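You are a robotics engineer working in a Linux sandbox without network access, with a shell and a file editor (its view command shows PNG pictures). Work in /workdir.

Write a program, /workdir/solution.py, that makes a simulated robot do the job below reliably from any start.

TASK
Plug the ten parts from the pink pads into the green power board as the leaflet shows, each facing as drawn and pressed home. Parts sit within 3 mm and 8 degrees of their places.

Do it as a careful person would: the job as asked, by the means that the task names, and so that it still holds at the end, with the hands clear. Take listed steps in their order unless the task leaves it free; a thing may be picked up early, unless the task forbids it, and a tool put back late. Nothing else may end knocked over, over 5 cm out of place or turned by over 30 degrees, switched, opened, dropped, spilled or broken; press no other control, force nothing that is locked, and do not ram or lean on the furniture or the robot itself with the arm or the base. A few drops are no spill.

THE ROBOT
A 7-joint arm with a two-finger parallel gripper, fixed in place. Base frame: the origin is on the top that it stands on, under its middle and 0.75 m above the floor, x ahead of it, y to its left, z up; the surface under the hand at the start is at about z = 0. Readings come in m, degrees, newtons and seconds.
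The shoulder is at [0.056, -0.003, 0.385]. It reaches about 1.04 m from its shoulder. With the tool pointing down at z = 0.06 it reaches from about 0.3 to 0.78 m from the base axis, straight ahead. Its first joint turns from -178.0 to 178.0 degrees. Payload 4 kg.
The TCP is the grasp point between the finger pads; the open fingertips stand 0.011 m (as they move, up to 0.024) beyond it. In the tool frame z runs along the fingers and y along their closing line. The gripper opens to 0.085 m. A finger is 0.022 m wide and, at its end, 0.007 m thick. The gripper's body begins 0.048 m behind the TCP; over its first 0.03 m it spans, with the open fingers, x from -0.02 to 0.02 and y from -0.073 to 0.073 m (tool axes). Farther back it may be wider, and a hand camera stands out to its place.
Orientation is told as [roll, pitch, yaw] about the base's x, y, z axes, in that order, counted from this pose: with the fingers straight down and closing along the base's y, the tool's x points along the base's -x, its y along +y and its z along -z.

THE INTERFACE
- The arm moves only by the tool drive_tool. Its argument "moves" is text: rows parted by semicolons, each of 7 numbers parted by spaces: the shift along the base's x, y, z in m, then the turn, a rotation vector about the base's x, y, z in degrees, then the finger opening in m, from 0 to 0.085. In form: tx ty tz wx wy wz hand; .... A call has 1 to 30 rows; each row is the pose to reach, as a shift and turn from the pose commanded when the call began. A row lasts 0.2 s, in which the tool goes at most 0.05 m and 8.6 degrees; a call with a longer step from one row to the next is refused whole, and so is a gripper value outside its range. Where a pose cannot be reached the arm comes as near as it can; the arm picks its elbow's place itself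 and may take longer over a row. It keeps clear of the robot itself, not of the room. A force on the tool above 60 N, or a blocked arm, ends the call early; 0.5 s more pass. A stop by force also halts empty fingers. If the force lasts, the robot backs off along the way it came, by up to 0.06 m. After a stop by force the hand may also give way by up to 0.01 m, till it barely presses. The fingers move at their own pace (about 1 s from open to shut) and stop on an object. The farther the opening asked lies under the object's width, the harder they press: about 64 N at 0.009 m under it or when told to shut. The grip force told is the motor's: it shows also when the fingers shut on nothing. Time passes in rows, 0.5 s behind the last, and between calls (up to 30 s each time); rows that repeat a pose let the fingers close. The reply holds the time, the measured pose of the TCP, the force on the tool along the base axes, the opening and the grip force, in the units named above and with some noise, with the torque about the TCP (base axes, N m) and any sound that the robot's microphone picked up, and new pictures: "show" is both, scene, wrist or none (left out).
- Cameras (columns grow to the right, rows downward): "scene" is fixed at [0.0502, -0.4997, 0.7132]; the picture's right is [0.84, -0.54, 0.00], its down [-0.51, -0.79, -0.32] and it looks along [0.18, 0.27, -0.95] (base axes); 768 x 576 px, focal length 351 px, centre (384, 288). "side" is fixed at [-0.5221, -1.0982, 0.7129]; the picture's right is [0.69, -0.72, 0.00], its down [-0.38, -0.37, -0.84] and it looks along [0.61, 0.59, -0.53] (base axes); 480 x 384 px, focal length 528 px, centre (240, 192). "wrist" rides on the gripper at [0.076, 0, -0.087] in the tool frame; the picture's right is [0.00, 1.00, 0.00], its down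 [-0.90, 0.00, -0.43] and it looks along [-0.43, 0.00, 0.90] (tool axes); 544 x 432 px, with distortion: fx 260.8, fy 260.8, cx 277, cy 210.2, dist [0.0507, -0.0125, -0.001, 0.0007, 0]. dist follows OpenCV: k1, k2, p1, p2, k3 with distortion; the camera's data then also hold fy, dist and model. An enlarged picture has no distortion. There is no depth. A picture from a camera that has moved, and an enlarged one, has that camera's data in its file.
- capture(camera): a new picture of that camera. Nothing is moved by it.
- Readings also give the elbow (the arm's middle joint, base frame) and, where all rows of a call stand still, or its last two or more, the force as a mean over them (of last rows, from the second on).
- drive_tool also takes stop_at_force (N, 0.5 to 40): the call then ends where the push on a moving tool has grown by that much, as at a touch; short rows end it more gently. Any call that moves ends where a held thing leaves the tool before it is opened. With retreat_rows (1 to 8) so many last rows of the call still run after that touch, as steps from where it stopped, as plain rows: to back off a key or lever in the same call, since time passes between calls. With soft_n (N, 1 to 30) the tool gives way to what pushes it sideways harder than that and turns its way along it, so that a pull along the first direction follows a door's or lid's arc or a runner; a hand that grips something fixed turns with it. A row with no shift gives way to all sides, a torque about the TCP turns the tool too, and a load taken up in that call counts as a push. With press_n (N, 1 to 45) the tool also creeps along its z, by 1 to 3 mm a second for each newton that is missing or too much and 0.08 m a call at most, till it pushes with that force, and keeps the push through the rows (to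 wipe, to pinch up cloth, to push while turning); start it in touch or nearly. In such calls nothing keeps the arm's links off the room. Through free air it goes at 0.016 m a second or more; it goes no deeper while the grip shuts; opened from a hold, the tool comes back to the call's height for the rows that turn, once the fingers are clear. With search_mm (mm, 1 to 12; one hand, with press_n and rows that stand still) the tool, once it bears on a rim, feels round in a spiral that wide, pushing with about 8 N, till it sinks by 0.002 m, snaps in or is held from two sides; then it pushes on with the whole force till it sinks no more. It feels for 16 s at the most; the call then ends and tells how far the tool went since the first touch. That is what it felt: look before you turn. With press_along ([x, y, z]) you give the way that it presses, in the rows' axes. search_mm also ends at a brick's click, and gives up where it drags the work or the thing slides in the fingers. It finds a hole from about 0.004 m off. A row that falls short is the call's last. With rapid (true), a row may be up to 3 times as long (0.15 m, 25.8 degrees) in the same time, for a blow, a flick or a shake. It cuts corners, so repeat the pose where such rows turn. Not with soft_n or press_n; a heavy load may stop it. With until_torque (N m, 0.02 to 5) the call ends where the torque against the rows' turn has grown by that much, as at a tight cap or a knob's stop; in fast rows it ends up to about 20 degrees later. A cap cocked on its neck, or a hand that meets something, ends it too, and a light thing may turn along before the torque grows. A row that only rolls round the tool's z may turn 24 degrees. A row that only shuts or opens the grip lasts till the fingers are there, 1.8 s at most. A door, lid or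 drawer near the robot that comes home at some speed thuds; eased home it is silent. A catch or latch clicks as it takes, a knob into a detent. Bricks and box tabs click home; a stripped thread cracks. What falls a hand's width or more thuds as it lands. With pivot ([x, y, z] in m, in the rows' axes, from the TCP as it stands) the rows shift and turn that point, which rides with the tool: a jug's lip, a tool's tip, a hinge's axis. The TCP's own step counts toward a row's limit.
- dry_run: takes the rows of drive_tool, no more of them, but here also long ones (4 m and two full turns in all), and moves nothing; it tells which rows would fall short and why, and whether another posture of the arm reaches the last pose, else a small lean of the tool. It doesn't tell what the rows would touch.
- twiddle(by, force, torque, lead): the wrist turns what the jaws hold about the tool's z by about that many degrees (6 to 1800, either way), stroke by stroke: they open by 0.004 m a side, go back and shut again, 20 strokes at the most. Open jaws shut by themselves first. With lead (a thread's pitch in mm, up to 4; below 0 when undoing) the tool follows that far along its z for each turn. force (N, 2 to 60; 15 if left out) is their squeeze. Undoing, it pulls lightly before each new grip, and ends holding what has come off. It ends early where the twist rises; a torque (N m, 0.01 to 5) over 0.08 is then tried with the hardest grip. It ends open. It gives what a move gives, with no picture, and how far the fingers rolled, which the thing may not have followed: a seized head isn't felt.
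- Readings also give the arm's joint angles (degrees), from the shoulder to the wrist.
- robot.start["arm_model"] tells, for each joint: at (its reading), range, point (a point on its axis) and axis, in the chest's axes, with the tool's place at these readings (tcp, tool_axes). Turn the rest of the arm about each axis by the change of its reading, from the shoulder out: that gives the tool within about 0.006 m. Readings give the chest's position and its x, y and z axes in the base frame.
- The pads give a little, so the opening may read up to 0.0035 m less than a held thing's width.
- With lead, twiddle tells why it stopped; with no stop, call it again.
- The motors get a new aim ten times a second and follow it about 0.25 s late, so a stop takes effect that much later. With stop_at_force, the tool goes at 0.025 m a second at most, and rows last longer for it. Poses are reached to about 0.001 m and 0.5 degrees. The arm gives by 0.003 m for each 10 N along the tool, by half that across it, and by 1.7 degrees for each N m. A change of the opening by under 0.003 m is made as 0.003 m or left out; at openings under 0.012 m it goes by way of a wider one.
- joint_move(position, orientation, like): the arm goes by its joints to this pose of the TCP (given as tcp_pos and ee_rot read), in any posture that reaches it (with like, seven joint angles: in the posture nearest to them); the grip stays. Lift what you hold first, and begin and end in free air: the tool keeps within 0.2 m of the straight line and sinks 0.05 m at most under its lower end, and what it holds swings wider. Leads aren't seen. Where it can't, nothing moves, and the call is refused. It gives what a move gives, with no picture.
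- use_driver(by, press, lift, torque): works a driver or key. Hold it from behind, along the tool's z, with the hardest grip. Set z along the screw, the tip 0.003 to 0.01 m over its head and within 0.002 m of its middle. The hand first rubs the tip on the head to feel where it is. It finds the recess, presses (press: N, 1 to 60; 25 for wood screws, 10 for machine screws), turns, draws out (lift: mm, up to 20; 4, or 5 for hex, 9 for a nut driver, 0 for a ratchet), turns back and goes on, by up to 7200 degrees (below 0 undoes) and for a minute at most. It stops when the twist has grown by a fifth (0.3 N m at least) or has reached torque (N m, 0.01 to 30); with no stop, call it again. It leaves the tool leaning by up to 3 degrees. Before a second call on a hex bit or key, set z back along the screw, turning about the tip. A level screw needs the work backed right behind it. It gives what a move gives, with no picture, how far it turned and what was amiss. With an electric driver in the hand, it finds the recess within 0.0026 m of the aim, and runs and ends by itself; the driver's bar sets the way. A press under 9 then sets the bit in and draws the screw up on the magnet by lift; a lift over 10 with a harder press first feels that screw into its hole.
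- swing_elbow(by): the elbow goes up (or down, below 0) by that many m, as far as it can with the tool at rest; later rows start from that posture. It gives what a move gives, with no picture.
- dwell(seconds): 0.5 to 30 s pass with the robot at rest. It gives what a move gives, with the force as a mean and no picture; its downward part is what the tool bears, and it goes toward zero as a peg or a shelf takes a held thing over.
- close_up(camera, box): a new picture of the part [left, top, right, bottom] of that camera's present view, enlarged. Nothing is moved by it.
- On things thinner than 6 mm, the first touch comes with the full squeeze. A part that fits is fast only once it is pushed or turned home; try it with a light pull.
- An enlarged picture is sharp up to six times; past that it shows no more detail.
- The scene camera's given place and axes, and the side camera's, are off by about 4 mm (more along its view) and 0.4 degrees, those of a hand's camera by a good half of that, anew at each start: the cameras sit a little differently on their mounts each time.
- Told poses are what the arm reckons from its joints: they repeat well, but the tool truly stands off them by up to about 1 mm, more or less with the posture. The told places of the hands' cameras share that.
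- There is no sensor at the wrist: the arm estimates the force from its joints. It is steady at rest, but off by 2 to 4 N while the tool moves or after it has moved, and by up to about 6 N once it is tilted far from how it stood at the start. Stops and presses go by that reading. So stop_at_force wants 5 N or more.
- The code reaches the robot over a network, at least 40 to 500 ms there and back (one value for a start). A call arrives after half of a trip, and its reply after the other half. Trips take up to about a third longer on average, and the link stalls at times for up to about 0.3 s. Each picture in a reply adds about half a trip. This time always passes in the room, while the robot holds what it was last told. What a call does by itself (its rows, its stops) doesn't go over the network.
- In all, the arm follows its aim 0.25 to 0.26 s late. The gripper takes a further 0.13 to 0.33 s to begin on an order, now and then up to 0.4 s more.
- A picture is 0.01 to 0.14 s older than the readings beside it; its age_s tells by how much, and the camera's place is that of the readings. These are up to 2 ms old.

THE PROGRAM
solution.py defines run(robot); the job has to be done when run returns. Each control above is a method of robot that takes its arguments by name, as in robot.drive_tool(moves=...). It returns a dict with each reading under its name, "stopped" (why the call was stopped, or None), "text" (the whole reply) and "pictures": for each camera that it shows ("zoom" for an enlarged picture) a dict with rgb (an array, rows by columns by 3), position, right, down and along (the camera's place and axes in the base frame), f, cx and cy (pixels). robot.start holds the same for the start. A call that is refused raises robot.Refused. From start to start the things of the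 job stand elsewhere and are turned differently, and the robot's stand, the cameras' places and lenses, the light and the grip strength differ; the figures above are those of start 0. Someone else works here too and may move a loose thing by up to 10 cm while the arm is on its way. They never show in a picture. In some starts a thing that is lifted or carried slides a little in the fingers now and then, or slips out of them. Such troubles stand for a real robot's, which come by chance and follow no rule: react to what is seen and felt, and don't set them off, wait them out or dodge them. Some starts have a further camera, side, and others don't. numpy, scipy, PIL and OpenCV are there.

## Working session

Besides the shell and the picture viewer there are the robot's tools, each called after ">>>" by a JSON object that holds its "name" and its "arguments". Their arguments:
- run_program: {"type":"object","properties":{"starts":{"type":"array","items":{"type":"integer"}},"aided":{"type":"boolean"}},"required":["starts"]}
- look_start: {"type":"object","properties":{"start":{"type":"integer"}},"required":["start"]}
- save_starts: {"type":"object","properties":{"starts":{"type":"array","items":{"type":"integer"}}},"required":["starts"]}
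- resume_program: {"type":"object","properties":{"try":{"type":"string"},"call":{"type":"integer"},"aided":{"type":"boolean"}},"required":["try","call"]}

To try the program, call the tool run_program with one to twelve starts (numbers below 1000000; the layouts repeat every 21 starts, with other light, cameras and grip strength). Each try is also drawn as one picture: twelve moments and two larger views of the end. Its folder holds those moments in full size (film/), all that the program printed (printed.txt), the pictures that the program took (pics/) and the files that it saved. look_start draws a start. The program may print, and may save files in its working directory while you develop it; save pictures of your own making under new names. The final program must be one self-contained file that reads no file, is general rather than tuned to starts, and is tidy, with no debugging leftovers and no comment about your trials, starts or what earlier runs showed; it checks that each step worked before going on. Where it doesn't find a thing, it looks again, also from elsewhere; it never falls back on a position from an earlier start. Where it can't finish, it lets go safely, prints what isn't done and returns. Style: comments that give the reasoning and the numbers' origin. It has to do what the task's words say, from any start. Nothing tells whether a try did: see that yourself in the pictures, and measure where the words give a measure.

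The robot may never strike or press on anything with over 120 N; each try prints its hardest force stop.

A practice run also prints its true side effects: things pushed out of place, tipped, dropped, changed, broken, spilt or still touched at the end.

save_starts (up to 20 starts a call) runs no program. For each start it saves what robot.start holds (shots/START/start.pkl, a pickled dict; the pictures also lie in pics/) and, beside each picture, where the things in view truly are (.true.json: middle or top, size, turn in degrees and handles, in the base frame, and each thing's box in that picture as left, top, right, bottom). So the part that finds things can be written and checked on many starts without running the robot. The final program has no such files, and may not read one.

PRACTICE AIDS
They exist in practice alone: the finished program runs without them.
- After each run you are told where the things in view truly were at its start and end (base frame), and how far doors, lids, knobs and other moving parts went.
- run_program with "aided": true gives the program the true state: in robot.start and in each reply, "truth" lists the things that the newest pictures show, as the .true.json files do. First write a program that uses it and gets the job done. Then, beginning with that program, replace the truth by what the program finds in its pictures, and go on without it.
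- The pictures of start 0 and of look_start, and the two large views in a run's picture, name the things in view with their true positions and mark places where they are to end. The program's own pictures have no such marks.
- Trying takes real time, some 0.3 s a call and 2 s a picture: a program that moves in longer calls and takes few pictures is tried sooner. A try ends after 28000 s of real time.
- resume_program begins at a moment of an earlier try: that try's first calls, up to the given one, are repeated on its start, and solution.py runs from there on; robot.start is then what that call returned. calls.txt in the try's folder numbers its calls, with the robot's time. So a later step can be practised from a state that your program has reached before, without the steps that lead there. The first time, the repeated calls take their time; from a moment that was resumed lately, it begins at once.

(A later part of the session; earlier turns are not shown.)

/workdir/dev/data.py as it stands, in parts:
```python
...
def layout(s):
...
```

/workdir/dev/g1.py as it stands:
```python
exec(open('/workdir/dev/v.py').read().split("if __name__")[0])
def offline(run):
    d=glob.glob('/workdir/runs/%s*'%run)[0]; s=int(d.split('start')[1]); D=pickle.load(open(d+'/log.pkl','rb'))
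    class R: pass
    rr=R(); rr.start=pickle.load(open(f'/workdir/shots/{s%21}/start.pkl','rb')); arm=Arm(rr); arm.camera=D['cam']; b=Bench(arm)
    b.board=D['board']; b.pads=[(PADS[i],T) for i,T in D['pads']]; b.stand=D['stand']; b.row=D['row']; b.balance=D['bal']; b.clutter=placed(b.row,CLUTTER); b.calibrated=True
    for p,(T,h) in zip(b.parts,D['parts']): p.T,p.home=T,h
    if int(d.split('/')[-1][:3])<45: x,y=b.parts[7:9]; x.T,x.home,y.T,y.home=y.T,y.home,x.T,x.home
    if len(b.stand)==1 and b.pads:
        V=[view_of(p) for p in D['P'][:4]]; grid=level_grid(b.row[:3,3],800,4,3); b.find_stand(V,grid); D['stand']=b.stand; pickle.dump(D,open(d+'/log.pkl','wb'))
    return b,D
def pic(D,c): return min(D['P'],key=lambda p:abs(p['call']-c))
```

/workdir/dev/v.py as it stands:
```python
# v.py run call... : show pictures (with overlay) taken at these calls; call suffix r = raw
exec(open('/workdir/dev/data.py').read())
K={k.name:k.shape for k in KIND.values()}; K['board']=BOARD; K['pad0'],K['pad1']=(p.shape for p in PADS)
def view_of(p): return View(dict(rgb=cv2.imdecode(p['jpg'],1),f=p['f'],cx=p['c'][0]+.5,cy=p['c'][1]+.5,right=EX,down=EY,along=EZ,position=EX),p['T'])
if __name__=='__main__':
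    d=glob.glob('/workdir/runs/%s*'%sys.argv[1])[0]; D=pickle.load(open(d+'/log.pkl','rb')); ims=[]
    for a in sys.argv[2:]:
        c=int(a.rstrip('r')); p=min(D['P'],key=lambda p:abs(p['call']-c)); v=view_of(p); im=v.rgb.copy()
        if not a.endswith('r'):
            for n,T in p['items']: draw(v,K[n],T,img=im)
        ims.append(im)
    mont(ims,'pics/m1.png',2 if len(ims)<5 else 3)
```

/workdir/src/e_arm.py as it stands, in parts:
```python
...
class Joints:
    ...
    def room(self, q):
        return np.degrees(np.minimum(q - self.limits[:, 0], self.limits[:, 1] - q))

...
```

View /workdir/pics/m1.png

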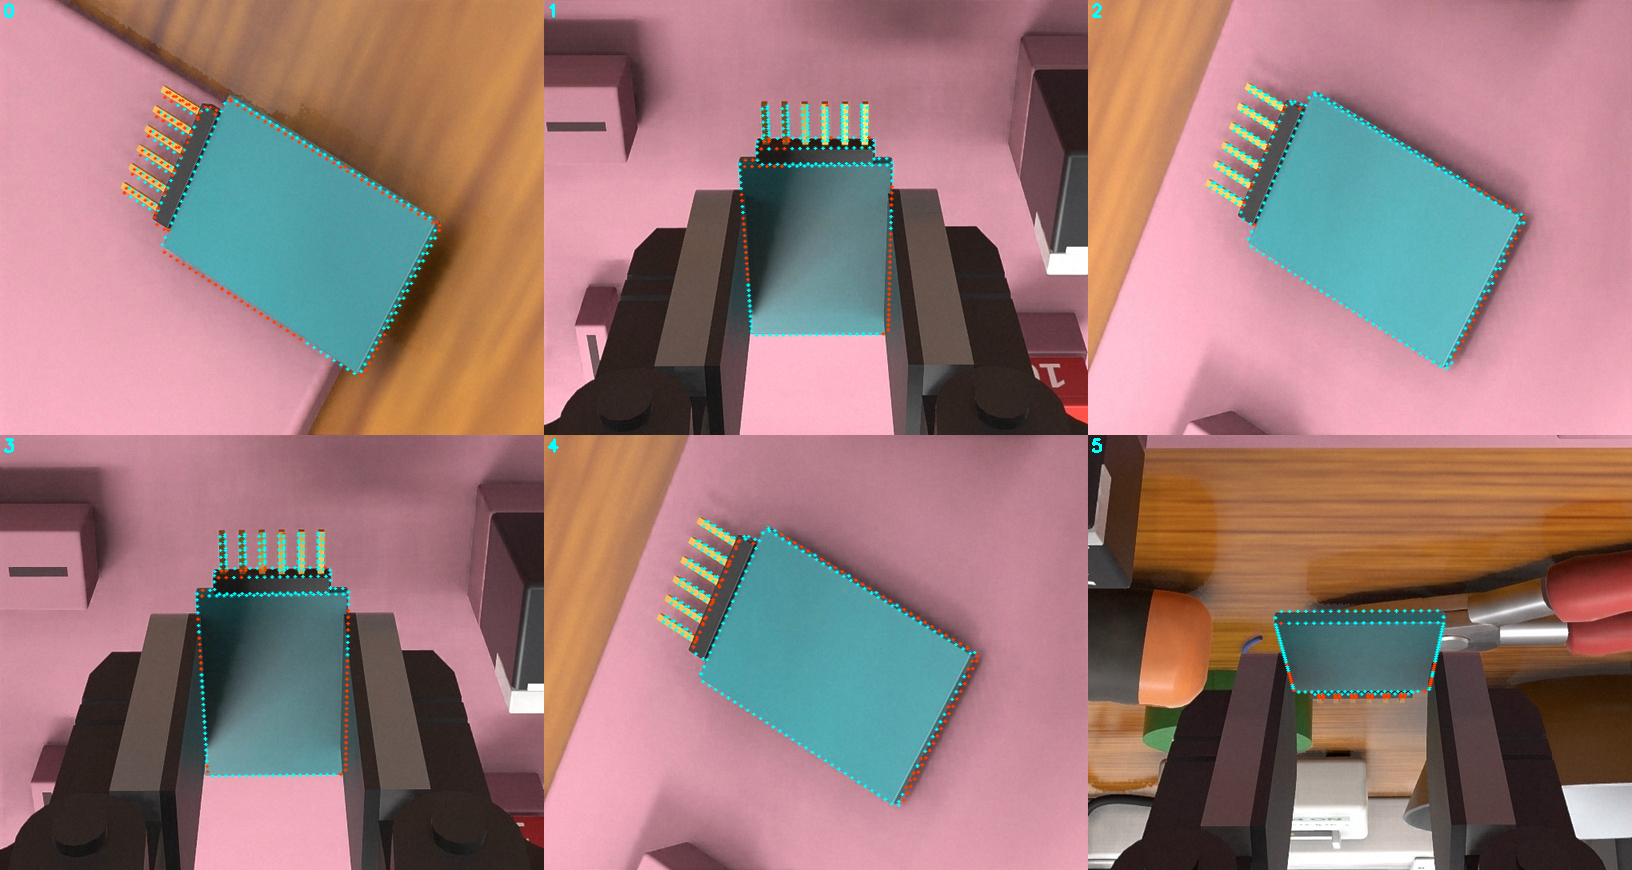

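```bash
cd /workdir && awk -F'[][]' '$2>=491 && $2<=545' runs/048_start252/log.txt | cut -c1-170; sed -n '503,516p' runs/048_start252/calls.txt | cut -c1-260
```

```text
[491]   pad 0.76 [-0.5,0.0,-1.0]
[491] PLAN blue fuse (15 A) at [122.2,-657.9,8.8] tilt107 TWO>86 10s w19.1 bite2.5 ax0 lean 14/19 camup tip [0.0,-1.7,13.5]
[492]    grip 25.1 -> 24.8 0N F [0.3,0.0,-0.6]
[497]    glide z47.4 aim47.2 xy [0.4,-0.3] F [-1.0,-1.0,-0.0] gap24.8 SNAP 
[498]    glide z46.9 aim47.2 xy [-0.3,0.2] F [-0.0,-1.0,-0.0] gap24.8 SNAP 
[499]    glide z47.7 aim47.2 xy [-0.5,-0.1] F [-1.0,-1.0,-1.0] gap24.8 SNAP 
[500]    glide z47.2 aim47.2 xy [0.0,-0.2] F [-1.0,-1.0,-1.0] gap24.8 SNAP 
[501]    glide z29.4 aim29.7 xy [-0.1,-0.4] F [-0.0,-1.0,-0.0] gap24.8 SNAP 
[502]    glide z29.7 aim29.7 xy [0.3,0.4] F [0.0,-1.0,-0.0] gap24.8 SNAP 
[503]    grip 0.0 -> 18.7 76N F [0.0,-0.9,-0.3]
[505] draw_out done
[505] pick done
[508]   held [0.0,-0.1,0.3] [-0.1,0.3,-0.6] 0.71 grip 18.7 75N
[509] !! put_down Mishap the tool fell short of its place
[514]   held [0.0,-0.0,0.3] [-0.0,0.2,-0.4] 0.68 grip 18.7 76N
[515] !! put_down Mishap the tool fell short of its place
[516]    glide z46.4 aim-4.6 xy [-0.1,-1.4] F [-0.0,-0.0,0.0] gap18.7 SNAP stopped in r
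[517]    grip 25.1 -> 25.2 0N F [0.3,-0.5,-2.0]
[521] recovered
[535] board [25.6,-426.5,22.0] -93.8
503 794.6 s drive_tool
504 796.3 s drive_tool
505 797.9 s drive_tool
506 802.4 s joint_move
507 806.8 s joint_move
508 806.9 s close_up
509 808.4 s drive_tool
510 809.6 s joint_move
511 811.0 s joint_move
512 817.1 s joint_move
513 823.3 s joint_move
514 823.5 s close_up
515 824.9 s drive_tool
516 826.2 s drive_tool
```

```bash
cd /workdir && awk -F'[][]' '$2>=222 && $2<=256' runs/048_start255/log.txt | cut -c1-170;  awk -F'[][]' '$2>=286 && $2<=312' runs/048_start253/log.txt | cut -c1-170; python dev/v.py 048_start255 231r 238r 241r 244r 247r 250r
```

```text
[224] inspect radio (RADIO) True 0.70/0.86 [-12.5,-205.8,16.4]
[225]   pad 0.69 [0.1,-0.3,-0.5]
[225] PLAN radio (RADIO) at [-12.5,-205.8,16.4] tilt5 dir 2s w4.6 bite10.8 ax1 lean 11/10 camup tip [-1.4,-0.7,5.7]
[226]    grip 10.6 -> 10.4 0N F [-0.3,1.9,-1.6]
[232]    glide z63.5 aim63.6 xy [0.5,-0.0] F [-0.0,2.0,1.0] gap10.4 SNAP 
[233]    glide z63.6 aim63.6 xy [0.1,-0.0] F [0.0,1.0,0.0] gap10.4 SNAP 
[234]    glide z45.8 aim45.7 xy [0.4,-0.3] F [-1.0,0.0,2.0] gap10.4 SNAP 
[235]    grip 0.0 -> 4.5 68N F [-1.4,0.1,1.6]
[238] STUCK
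[241] STUCK
[244] STUCK
[249] draw_out done
[249] pick done
[250]   held [0.1,0.3,0.7] [-0.6,0.2,0.0] 0.40 grip 4.5 68N
[254]   board [0.0,-0.1,-0.3] 0.58
[255]   held [0.0,0.4,0.7] [-0.9,0.2,-0.0] 0.42 grip 4.5 68N
[286] inspect radio (RADIO) True 0.67/0.85 [144.7,-159.6,16.2]
[287]   pad 0.64 [0.1,-0.4,-0.5]
[287] PLAN radio (RADIO) at [144.7,-159.6,16.2] tilt5 dir 1s w4.6 bite10.9 ax1 lean 16/15 camup tip [-1.8,-0.7,6.9]
[288]    grip 10.6 -> 10.4 0N F [1.6,0.2,1.5]
[293]    glide z64.3 aim64.2 xy [-0.1,0.7] F [-0.0,1.0,1.0] gap10.4 SNAP 
[294]    glide z64.4 aim64.2 xy [-0.1,0.2] F [1.0,1.0,1.0] gap10.4 SNAP 
[295]    glide z46.0 aim46.3 xy [0.5,-0.5] F [1.0,-0.0,2.0] gap10.4 SNAP 
[296]    glide z46.1 aim46.3 xy [0.4,-0.6] F [-2.0,0.0,2.0] gap10.4 SNAP 
[297]    grip 0.0 -> 4.4 60N F [-2.0,0.3,2.0]
[300] STUCK
[303] STUCK
[308] draw_out done
[308] pick done
[309]   held [0.5,0.1,-0.1] [0.1,0.2,-0.1] 0.44 grip 4.4 60N
```

View /workdir/pics/m1.png

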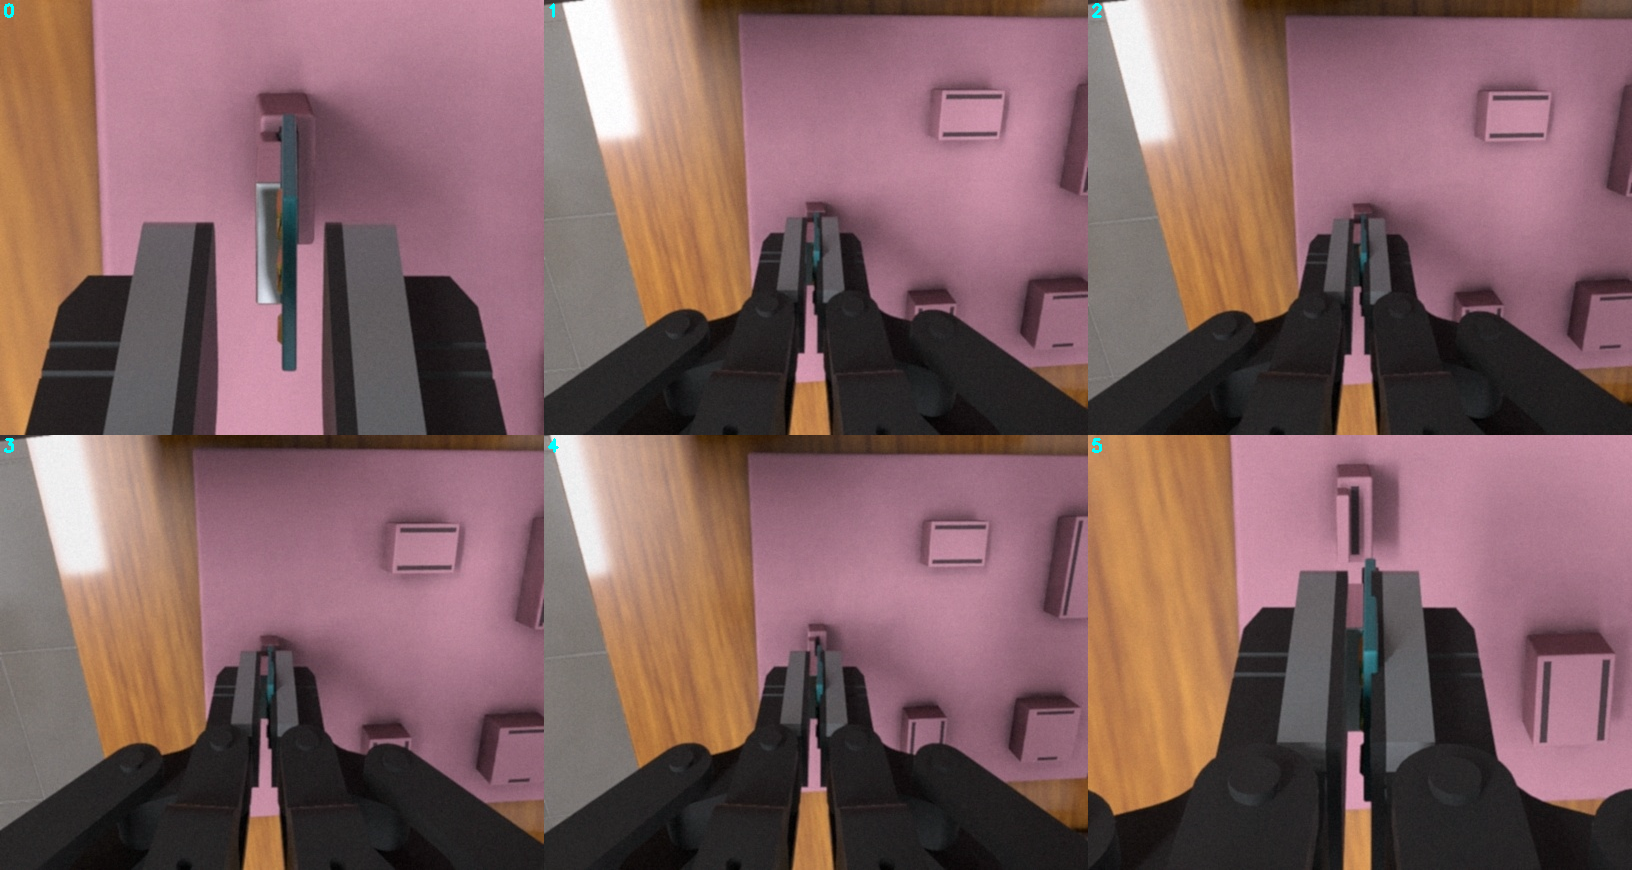

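```bash
cd /workdir && cat > /tmp/q.py <<'E'
exec(open('/workdir/dev/g1.py').read())
b,D=offline('048_start252')
for c in (496,508,514):
    p=pic(D,c); T=p['tool']; print(p['call'],np.round(T[:3,3],1),'z',np.round(T[:3,2],2),'x',np.round(T[:3,0],2),'q',np.round(np.degrees(p['q'])),np.round(b.arm.joints.room(p['q'])))
print([np.round(T[:3,3]) for _,T in b.pads])
E
python /tmp/q.py; python dev/v.py 048_start252 508r 514r 523r 525r; cat runs/048_start252/printed.txt | head -20
```

```text
496 [ 141.9 -657.8   63.8] z [-0.2  -0.15 -0.97] x [ 0.73 -0.68 -0.05] q [-75.  65.   5.  63.  11.  46.  27.] [100.  61. 170.  61. 164.  71. 148.]
508 [  94.5 -644.2   68.8] z [-0.32  0.03 -0.95] x [-0.94  0.07  0.32] q [ -76.   71.    7.   51.   12.   65. -112.] [ 99.  55. 168.  49. 163.  52.  63.]
514 [  63.5 -641.5   68.1] z [ 0.32 -0.03 -0.95] x [ 0.94 -0.09  0.32] q [-101.   68.   -6.   59.  -16.   56.  103.] [ 74.  58. 169.  57. 159.  61.  72.]
[array([  29., -204.,    0.]), array([  44., -641.,    0.])]
the tool fell short of its place; looking again
All ten parts are plugged in.
[1, 1, 1, 1, 1, 1, 1, 1, 1, 1] 1397 s real
```

View /workdir/pics/m1.png

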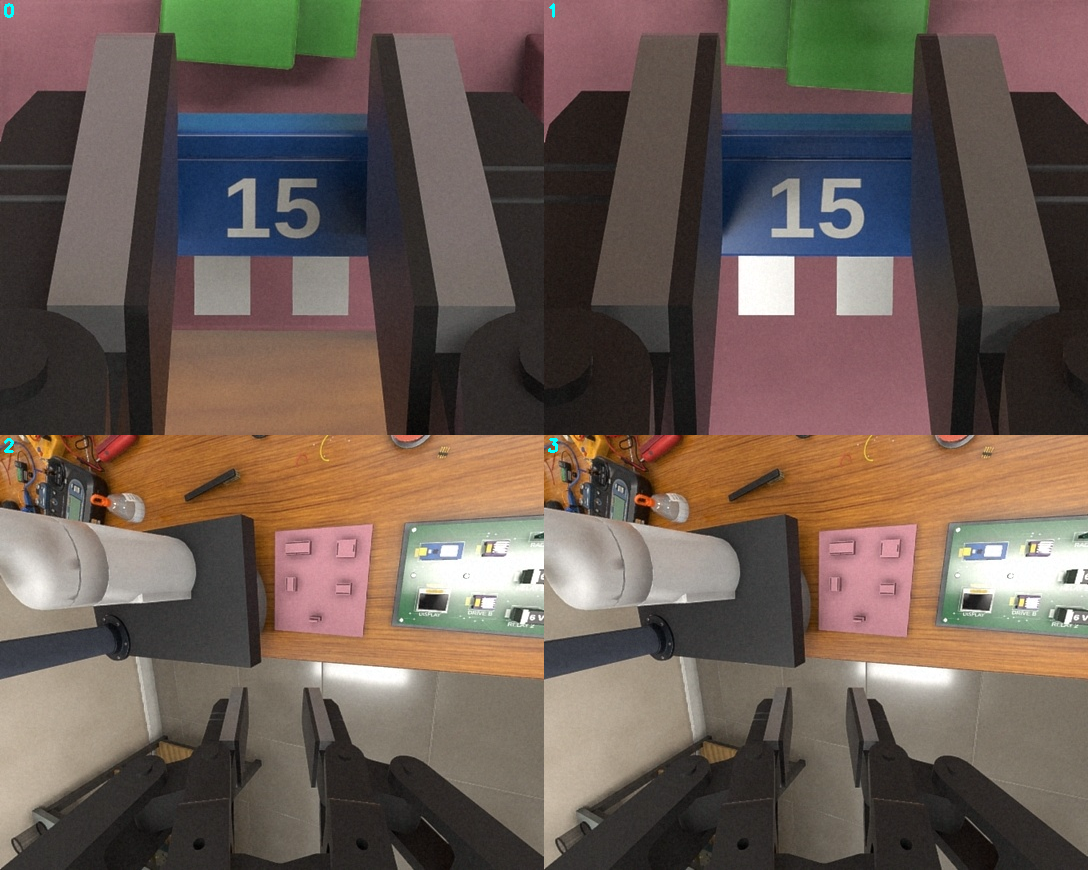

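```bash
cd /workdir && cat > /tmp/q.py <<'E'
exec(open('/workdir/dev/g1.py').read())
for x in layout(0):
    if any(k in x['name'] for k in('plug','fuse','relay')): print(x['name'],np.round(np.array(x['centre'])*1e3),np.round(np.array(x['size'])*1e3),x.get('yaw'))
b,D=offline('048_start252'); print([p['call'] for p in D['P'][:16]])
E
python /tmp/q.py; grep -n "spot\|plug" runs/048_start252/log.txt | cut -c1-150; python dev/v.py 048_start252 27r 29r 31r 33r 76r 490r
```

```text
relay [  40. -597.   25.] [22. 15. 32.] -4.0
relay [  91. -685.   25.] [22. 15. 32.] -4.0
red blade fuse [  37. -681.   20.] [19.  5. 19.] -94.0
blue blade fuse [ 125. -659.    8.] [19.  5. 19.] 47.0
terminal plug [  27. -630.   13.] [21. 13. 22.] -9.0
[2, 4, 6, 8, 10, 12, 15, 19, 22, 24, 26, 30, 33, 35, 38, 39]
2:[33] spot missing []
266:[546] spot missing []
292:[594] inspect terminal plug (POWER) True 0.71/0.81 [80.0,-639.6,12.8]
294:[595] PLAN terminal plug (POWER) at [80.0,-639.6,12.8] tilt90 TWO>90 14s w22.0 bite6.6 ax2 lean 0/0 camdn tip [0.0,-3.6,4.0]
311:[621] inspect terminal plug (POWER) True 0.71/0.85 [-10.3,-590.4,12.7]
313:[622] PLAN terminal plug (POWER) at [-10.3,-590.4,12.7] tilt90 dir 1s w20.8 bite6.9 ax0 lean 60/30 camdn tip [0.0,5.0,4.7]
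327:[648]   PUSH terminal plug (POWER) (0.6,0.2)6.8@1 5.9@4 5.6@8 4.3@10 3.6@12 (0.7,-0.1)0.4@12 (0.7,-0.0)0.4@0 SNAP
331:[653]   shows_home terminal plug (POWER) True 0.87 [0.1,-0.0,0.2,-0.2,0.1,0.1]
342:[668]   shows_home terminal plug (POWER) True 0.75 [0.2,0.0,0.4,-0.2,-1.5,0.0]
```

View /workdir/pics/m1.png

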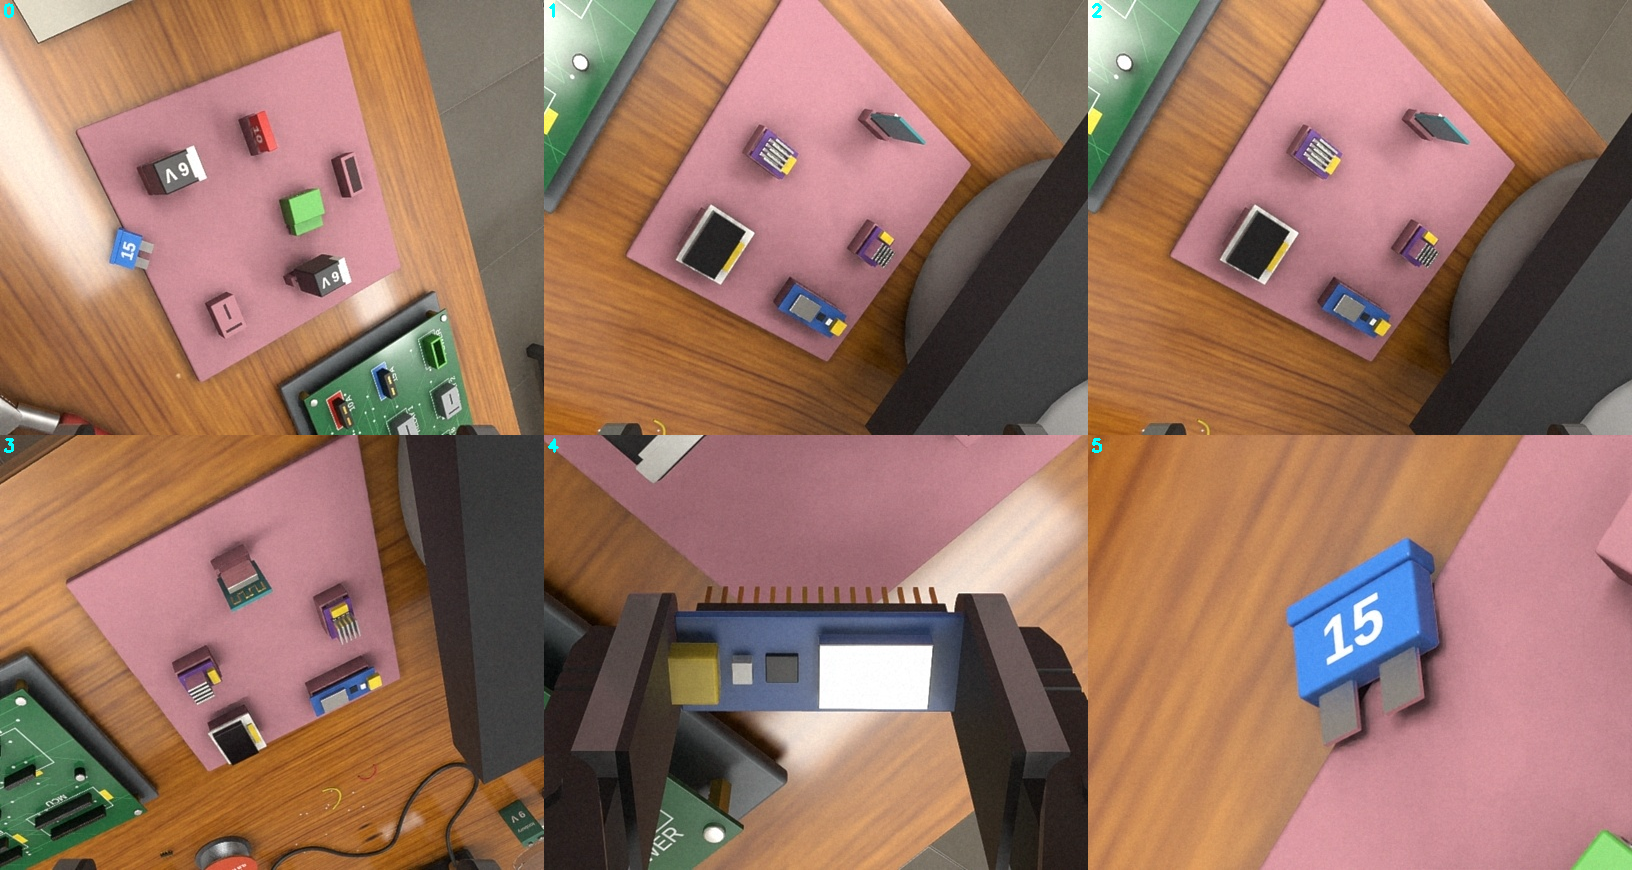

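```bash
cd /workdir && cat src/f_sight.py
```

```text
# ----------------------------------------------------------------------------
# Finding a part's pose from its colours
# ----------------------------------------------------------------------------

# Colours in a picture that is balanced so that the pads come out as PINK.
PINK, WOOD = (170, 120, 132), (150, 100, 45)
PAINTS = dict(black=(40, 41, 42), white=(220, 224, 223), yellow=(224, 204, 40), navy=(53, 100, 179),
              purple=(89, 52, 127), teal=(30, 94, 100), blue=(59, 131, 228), red=(201, 53, 48),
              green=(110, 209, 97), gold=(208, 170, 57), metal=(180, 186, 184))
BLACK, *SHINY = (list(PAINTS).index(name) for name in ("black", "gold", "metal"))
SURE = 2.0  # the most that one pixel may say for or against a colour (a log of odds)
BINS = (48, 48, 16)


def colour_bins(rgb):
    """Bin by the logs of red / green, blue / green and brightness: shade shifts only the last."""
    r, g, b = np.moveaxis(np.log(np.minimum(rgb, 300) + 12), -1, 0)  # the 12 calms the grain of dark pixels
    index = [(r - g + 1.2) / 3, (b - g + 1.6) / 3, (np.maximum(np.maximum(r, g), b) - 2.6) / 3.2]
    return np.ravel_multi_index([(v * n).astype(int) for v, n in zip(index, BINS)], BINS, mode="clip")


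def density(rgb, blur):
    counts = np.bincount(colour_bins(rgb).ravel(), minlength=np.prod(BINS)).reshape(BINS)
    return gaussian_filter(counts / max(counts.sum(), 1), blur, mode="nearest").ravel()


@functools.cache
def paint_densities():
    """How each paint may look: lit directly or by what the pads and the wood throw back, with gloss or glare."""
    def linear(colour):
        return (np.array(colour) / 255) ** 2.2

    where, direct, strength, glaring, sheen = np.random.default_rng(0).random((5, 30000, 1))
    bounce = 0.5 * np.where(where < 0.7, linear(PINK), linear(WOOD))
    light = (bounce + direct ** 0.7 * (1 - bounce)) * 0.45 * 3.7 ** strength
    gloss = np.where(glaring < 0.12, 0.5 * sheen ** 2, light * (0.007 + 0.032 * sheen))
    return np.array([density(255 * (linear(paint) * light + gloss) ** (1 / 2.2), (1, 1, 0.6)) for paint in PAINTS.values()])


@functools.cache
def paint_numbers(shape):
    """Each box's place in PAINTS, or one past the end for colours that tell nothing."""
    return np.array([list(PAINTS).index(b[2]) if b[2] in PAINTS else len(PAINTS) for b in shape.boxes])


class Evidence:
    """What each pixel of a view says for each paint, against the colours that surround the target.

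    Pixels within `radius` of the target do not count as surroundings. Those that show one of the
    other shapes say nothing, unless it is a pad or the bare board, which no part resembles.
    """

    def __init__(self, view, balance, target, radius=0, others=()):
        self.view, self.eye = view, view.T[:3, 3]
        depth = carry(inv(view.T), target)[2]
        self.scale = max(round(0.4 * view.f / depth), 1)  # pixels of about 0.4 mm are fine enough
        self.grain = self.scale * depth / view.f
        w, h = view.size // self.scale
        rgb = cv2.resize(view.rgb[:h * self.scale, :w * self.scale], (w, h), interpolation=cv2.INTER_AREA) * balance
        self.pixels = (np.dstack(np.meshgrid(np.arange(w), np.arange(h))) + 0.5) * self.scale - 0.5
        self.depth, self.taken, self.says = np.full((h, w), np.inf), np.zeros((h, w), bool), np.zeros((h, w))
        for shape, T in others:
            self.leave_out(shape, T)
        far = np.linalg.norm(self.pixels - view.project(target), axis=2) * depth / view.f > radius
        around = rgb[far & ~self.taken][::3]
        usual = density(np.concatenate([around * shade for shade in (1, 1, 0.7, 0.5, 0.35)]), (0.8, 0.8, 0.8))
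        odds = (paint_densities() + 1e-5) / (usual + 0.03 * paint_densities().sum(0) + 4e-5)
        odds[SHINY] = 0.5 + 0.5 * odds[SHINY]  # these often mirror their surroundings
        # So do glossy black faces, dimly: no dark pixel (under about 80) speaks against black.
        dark = np.arange(len(usual)) % BINS[2] <= 9
        odds[BLACK, dark] = np.maximum(odds[BLACK, dark], 1)
        table = np.c_[np.clip(np.log(odds), -SURE, SURE).T / SURE, np.zeros(len(usual))]
        self.says = np.float32(table)[colour_bins(rgb)]
        self.says[self.taken] = self.says[[0, -1]] = self.says[:, [0, -1]] = 0

    def leave_out(self, shape, T):
        cells, boxes, far = self.covered(shape, T)
        self.depth[cells] = far
        self.taken[cells] = np.array([b[2] not in ("pink", "board") for b in shape.boxes])[boxes]
        self.says[self.taken] = 0

    def covered(self, shape, T):
        """The cells in which a shape shows in front of the others, which of its boxes shows there, and how far."""
        corners = self.view.project(carry(T, shape.corners)) / self.scale
        (left, top), (right, bottom) = np.clip([corners.min(0), corners.max(0) + 2], 0, 1e4).astype(int)
        back, window = inv(T), np.s_[top:bottom, left:right]
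        first, far = shape.hit(carry(back, self.eye), self.view.rays(self.pixels[window]) @ back[:3, :3].T)
        rows, columns = np.nonzero(far < self.depth[window])
        return (rows + top, columns + left), first[rows, columns], far[rows, columns]

    def rate(self, shape, T):
        """How much of a shape's picture (mm2) has the right colours, less how much has wrong ones; and its area."""
        cells, boxes, _ = self.covered(shape, T)
        paints = paint_numbers(shape)[boxes]
        counts = np.where(np.isin(paints, SHINY), 0.3, paints < len(PAINTS)) * ~self.taken[cells]
        return np.array([self.says[(*cells, paints)].sum(), counts.sum()]) * self.grain ** 2

    def rate_many(self, shape, R, middles):
        """The first figure of rate, roughly, for many turns and places of the shape's middle."""
        ways, points, boxes, areas = shape.aspects
        aspect = (np.float32(np.einsum("nij,ni->nj", R, self.eye - middles)) @ ways.T).argmax(1)
        back = inv(self.view.T)
        c = points[aspect] @ np.float32(back[:3, :3] @ R).transpose(0, 2, 1) + np.float32(carry(back, middles))[:, None]
        h, w, n = self.says.shape
        column, row = (np.clip((c[..., k] / c[..., 2] * self.view.f + self.view.centre[k] + 0.5) / self.scale,
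                               0, most - 1).astype(int) for k, most in enumerate((w, h)))
        said = self.says.ravel()[(row * w + column) * n + paint_numbers(shape)[boxes][aspect]]
        return said.mean(1) * areas[aspect]

    def heat(self, kind, grid):
        """How much more of each of a kind's telling colours shows at each point of a level grid than around it."""
        cells = (self.view.project(grid) + 0.5) / self.scale - 0.5
        blur = 0.5 * kind.radius / (grid[0, 1, 0] - grid[0, 0, 0])
        shares = []
        for name in kind.tells:
            shown = sample(np.maximum(self.says[..., list(PAINTS).index(name)], 0) ** 2, cells)
            shares.append(cv2.GaussianBlur(shown, (0, 0), blur) - 1.5 * cv2.GaussianBlur(shown, (0, 0), 3 * blur))
        return np.prod(np.maximum(shares, 0), axis=0) ** (1 / len(shares))


def guesses(kind, evidence, T, spread, most=8):
    """Distinct likely poses near T, by hill climbing from many random ones.

    spread holds, as rows, the shifts (mm) and turns (radians) by which the pose may be off; turns
    of a radian or more mean that the part may lie any way up.
    """
    shape, chance = kind.shape, np.random.default_rng(0)
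    tumbled = np.abs(spread[:, 3:]).max() >= 1

    def rated(R, p):
        return R, p, sum(e.rate_many(shape, R, p) for e in evidence)

    def shaken(R, p, mm, degrees):
        sizes = np.maximum(np.linalg.norm(spread[:, :3], axis=1) / mm, np.linalg.norm(spread[:, 3:], axis=1) / np.radians(degrees))
        steps = chance.normal(size=(len(p), len(spread))) @ (spread / np.maximum(sizes, 1)[:, None])
        return rated(Rotation.from_rotvec(steps[:, 3:]).as_matrix() @ R, p + steps[:, :3])

    def climbed(R, p, score, rounds, mm, degrees):
        for _ in range(rounds):
            new = shaken(R, p, mm, degrees)
            better = new[2] > score
            R[better], p[better], score[better] = (values[better] for values in new)
        return R, p, score

    def best(R, p, score, count, degrees):
        order = np.argsort(-score)[:600]
        likeness = np.max([R[order].reshape(-1, 9) @ (R[order] @ S[:3, :3]).reshape(-1, 9).T for S in kind.turns], axis=0)
        order = order[~np.triu(likeness > 1 + 2 * np.cos(np.radians(degrees)) + 1e-6, 1).any(0)][:count]
        return R[order], p[order], score[order]

    R, p, score = shaken(T[:3, :3], np.tile(carry(T, shape.middle), (3000, 1)), 100, 360)
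    if tumbled:
        # Once the place is roughly known, spend the guesses on the turn.
        p = np.median(p[np.argsort(-score)[:40]], axis=0) + chance.normal(0, 2, (8000, 3))
        found = climbed(*best(*rated(Rotation.random(len(p), chance).as_matrix(), p), 500, 0), 12, 1.2, 8)
        found = best(*climbed(*best(*found, 120, 15), 20, 0.7, 5), 30, 25)
        # A boxy part looks much the same after quarter turns about its body, so try those of the best too.
        R, p, _ = best(*found, 6, 25)
        turned = R[:, None] @ Rotation.create_group("O").as_matrix()
        p = p[:, None] + (R[:, None] - turned) @ (kind.body - shape.middle)
        found = map(np.concatenate, zip(found, rated(turned.reshape(-1, 3, 3), p.reshape(-1, 3))))
    else:
        found = best(R, p, score, 100, 0)
    apart = 20 if tumbled else 5
    R, p, score = best(*climbed(*best(*climbed(*found, 25, 0.7, 5), 24, apart), 50, 0.3, 2.5), most, apart)
    return [pose(r, c - r @ shape.middle) for r, c, s in zip(R, p, score) if s >= score[0] - 0.3 * abs(score[0])]


class Sighting:
    """A pose fitted to the edges, with how well the colours match (-1 to 1) and the share of edges met."""

    def __init__(self, kind, evidence, T, others, prior=None):
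        self.T, self.share = fit(kind.shape, T, [e.view for e in evidence], (2, 1.2, 0.6), prior, others)
        self.right, self.area = sum(e.rate(kind.shape, self.T) for e in evidence)
        self.match, self.prior = self.right / (self.area + 20), prior


def likeliest(kind, evidence, starts, others, shakes=0):
    """The best of the fits from these (pose, prior) pairs; shaking it gets it out of near misses."""
    def merit(s):
        return 0.6 * s.right / most + s.share

    found = [Sighting(kind, evidence, T, others, prior) for T, prior in starts]
    most, chance = max(max(abs(s.right) for s in found), 1), np.random.default_rng(0)
    best = max(found, key=merit)
    for count in range(shakes):
        if count > 3 and best.share > 0.72:
            break
        size = (1 + count % 2) * np.array([0.4, 0.4, 0.4, 0.08, 0.08, 0.08])
        T = nudged(best.T @ shift(kind.body), chance.normal(0, size)) @ shift(-kind.body)
        best = max(best, Sighting(kind, evidence, T, others, best.prior), key=merit)
    return best


def anyhow(mm):
    return np.diag([mm, mm, mm, 3, 3, 3.0])


def trust(mm, degrees):
    """The inverse covariance of a pose that is good to so much along, and about, each axis."""
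    return np.diag(1 / np.r_[np.broadcast_to(mm, 3), np.radians(np.broadcast_to(degrees, 3))] ** 2)
```

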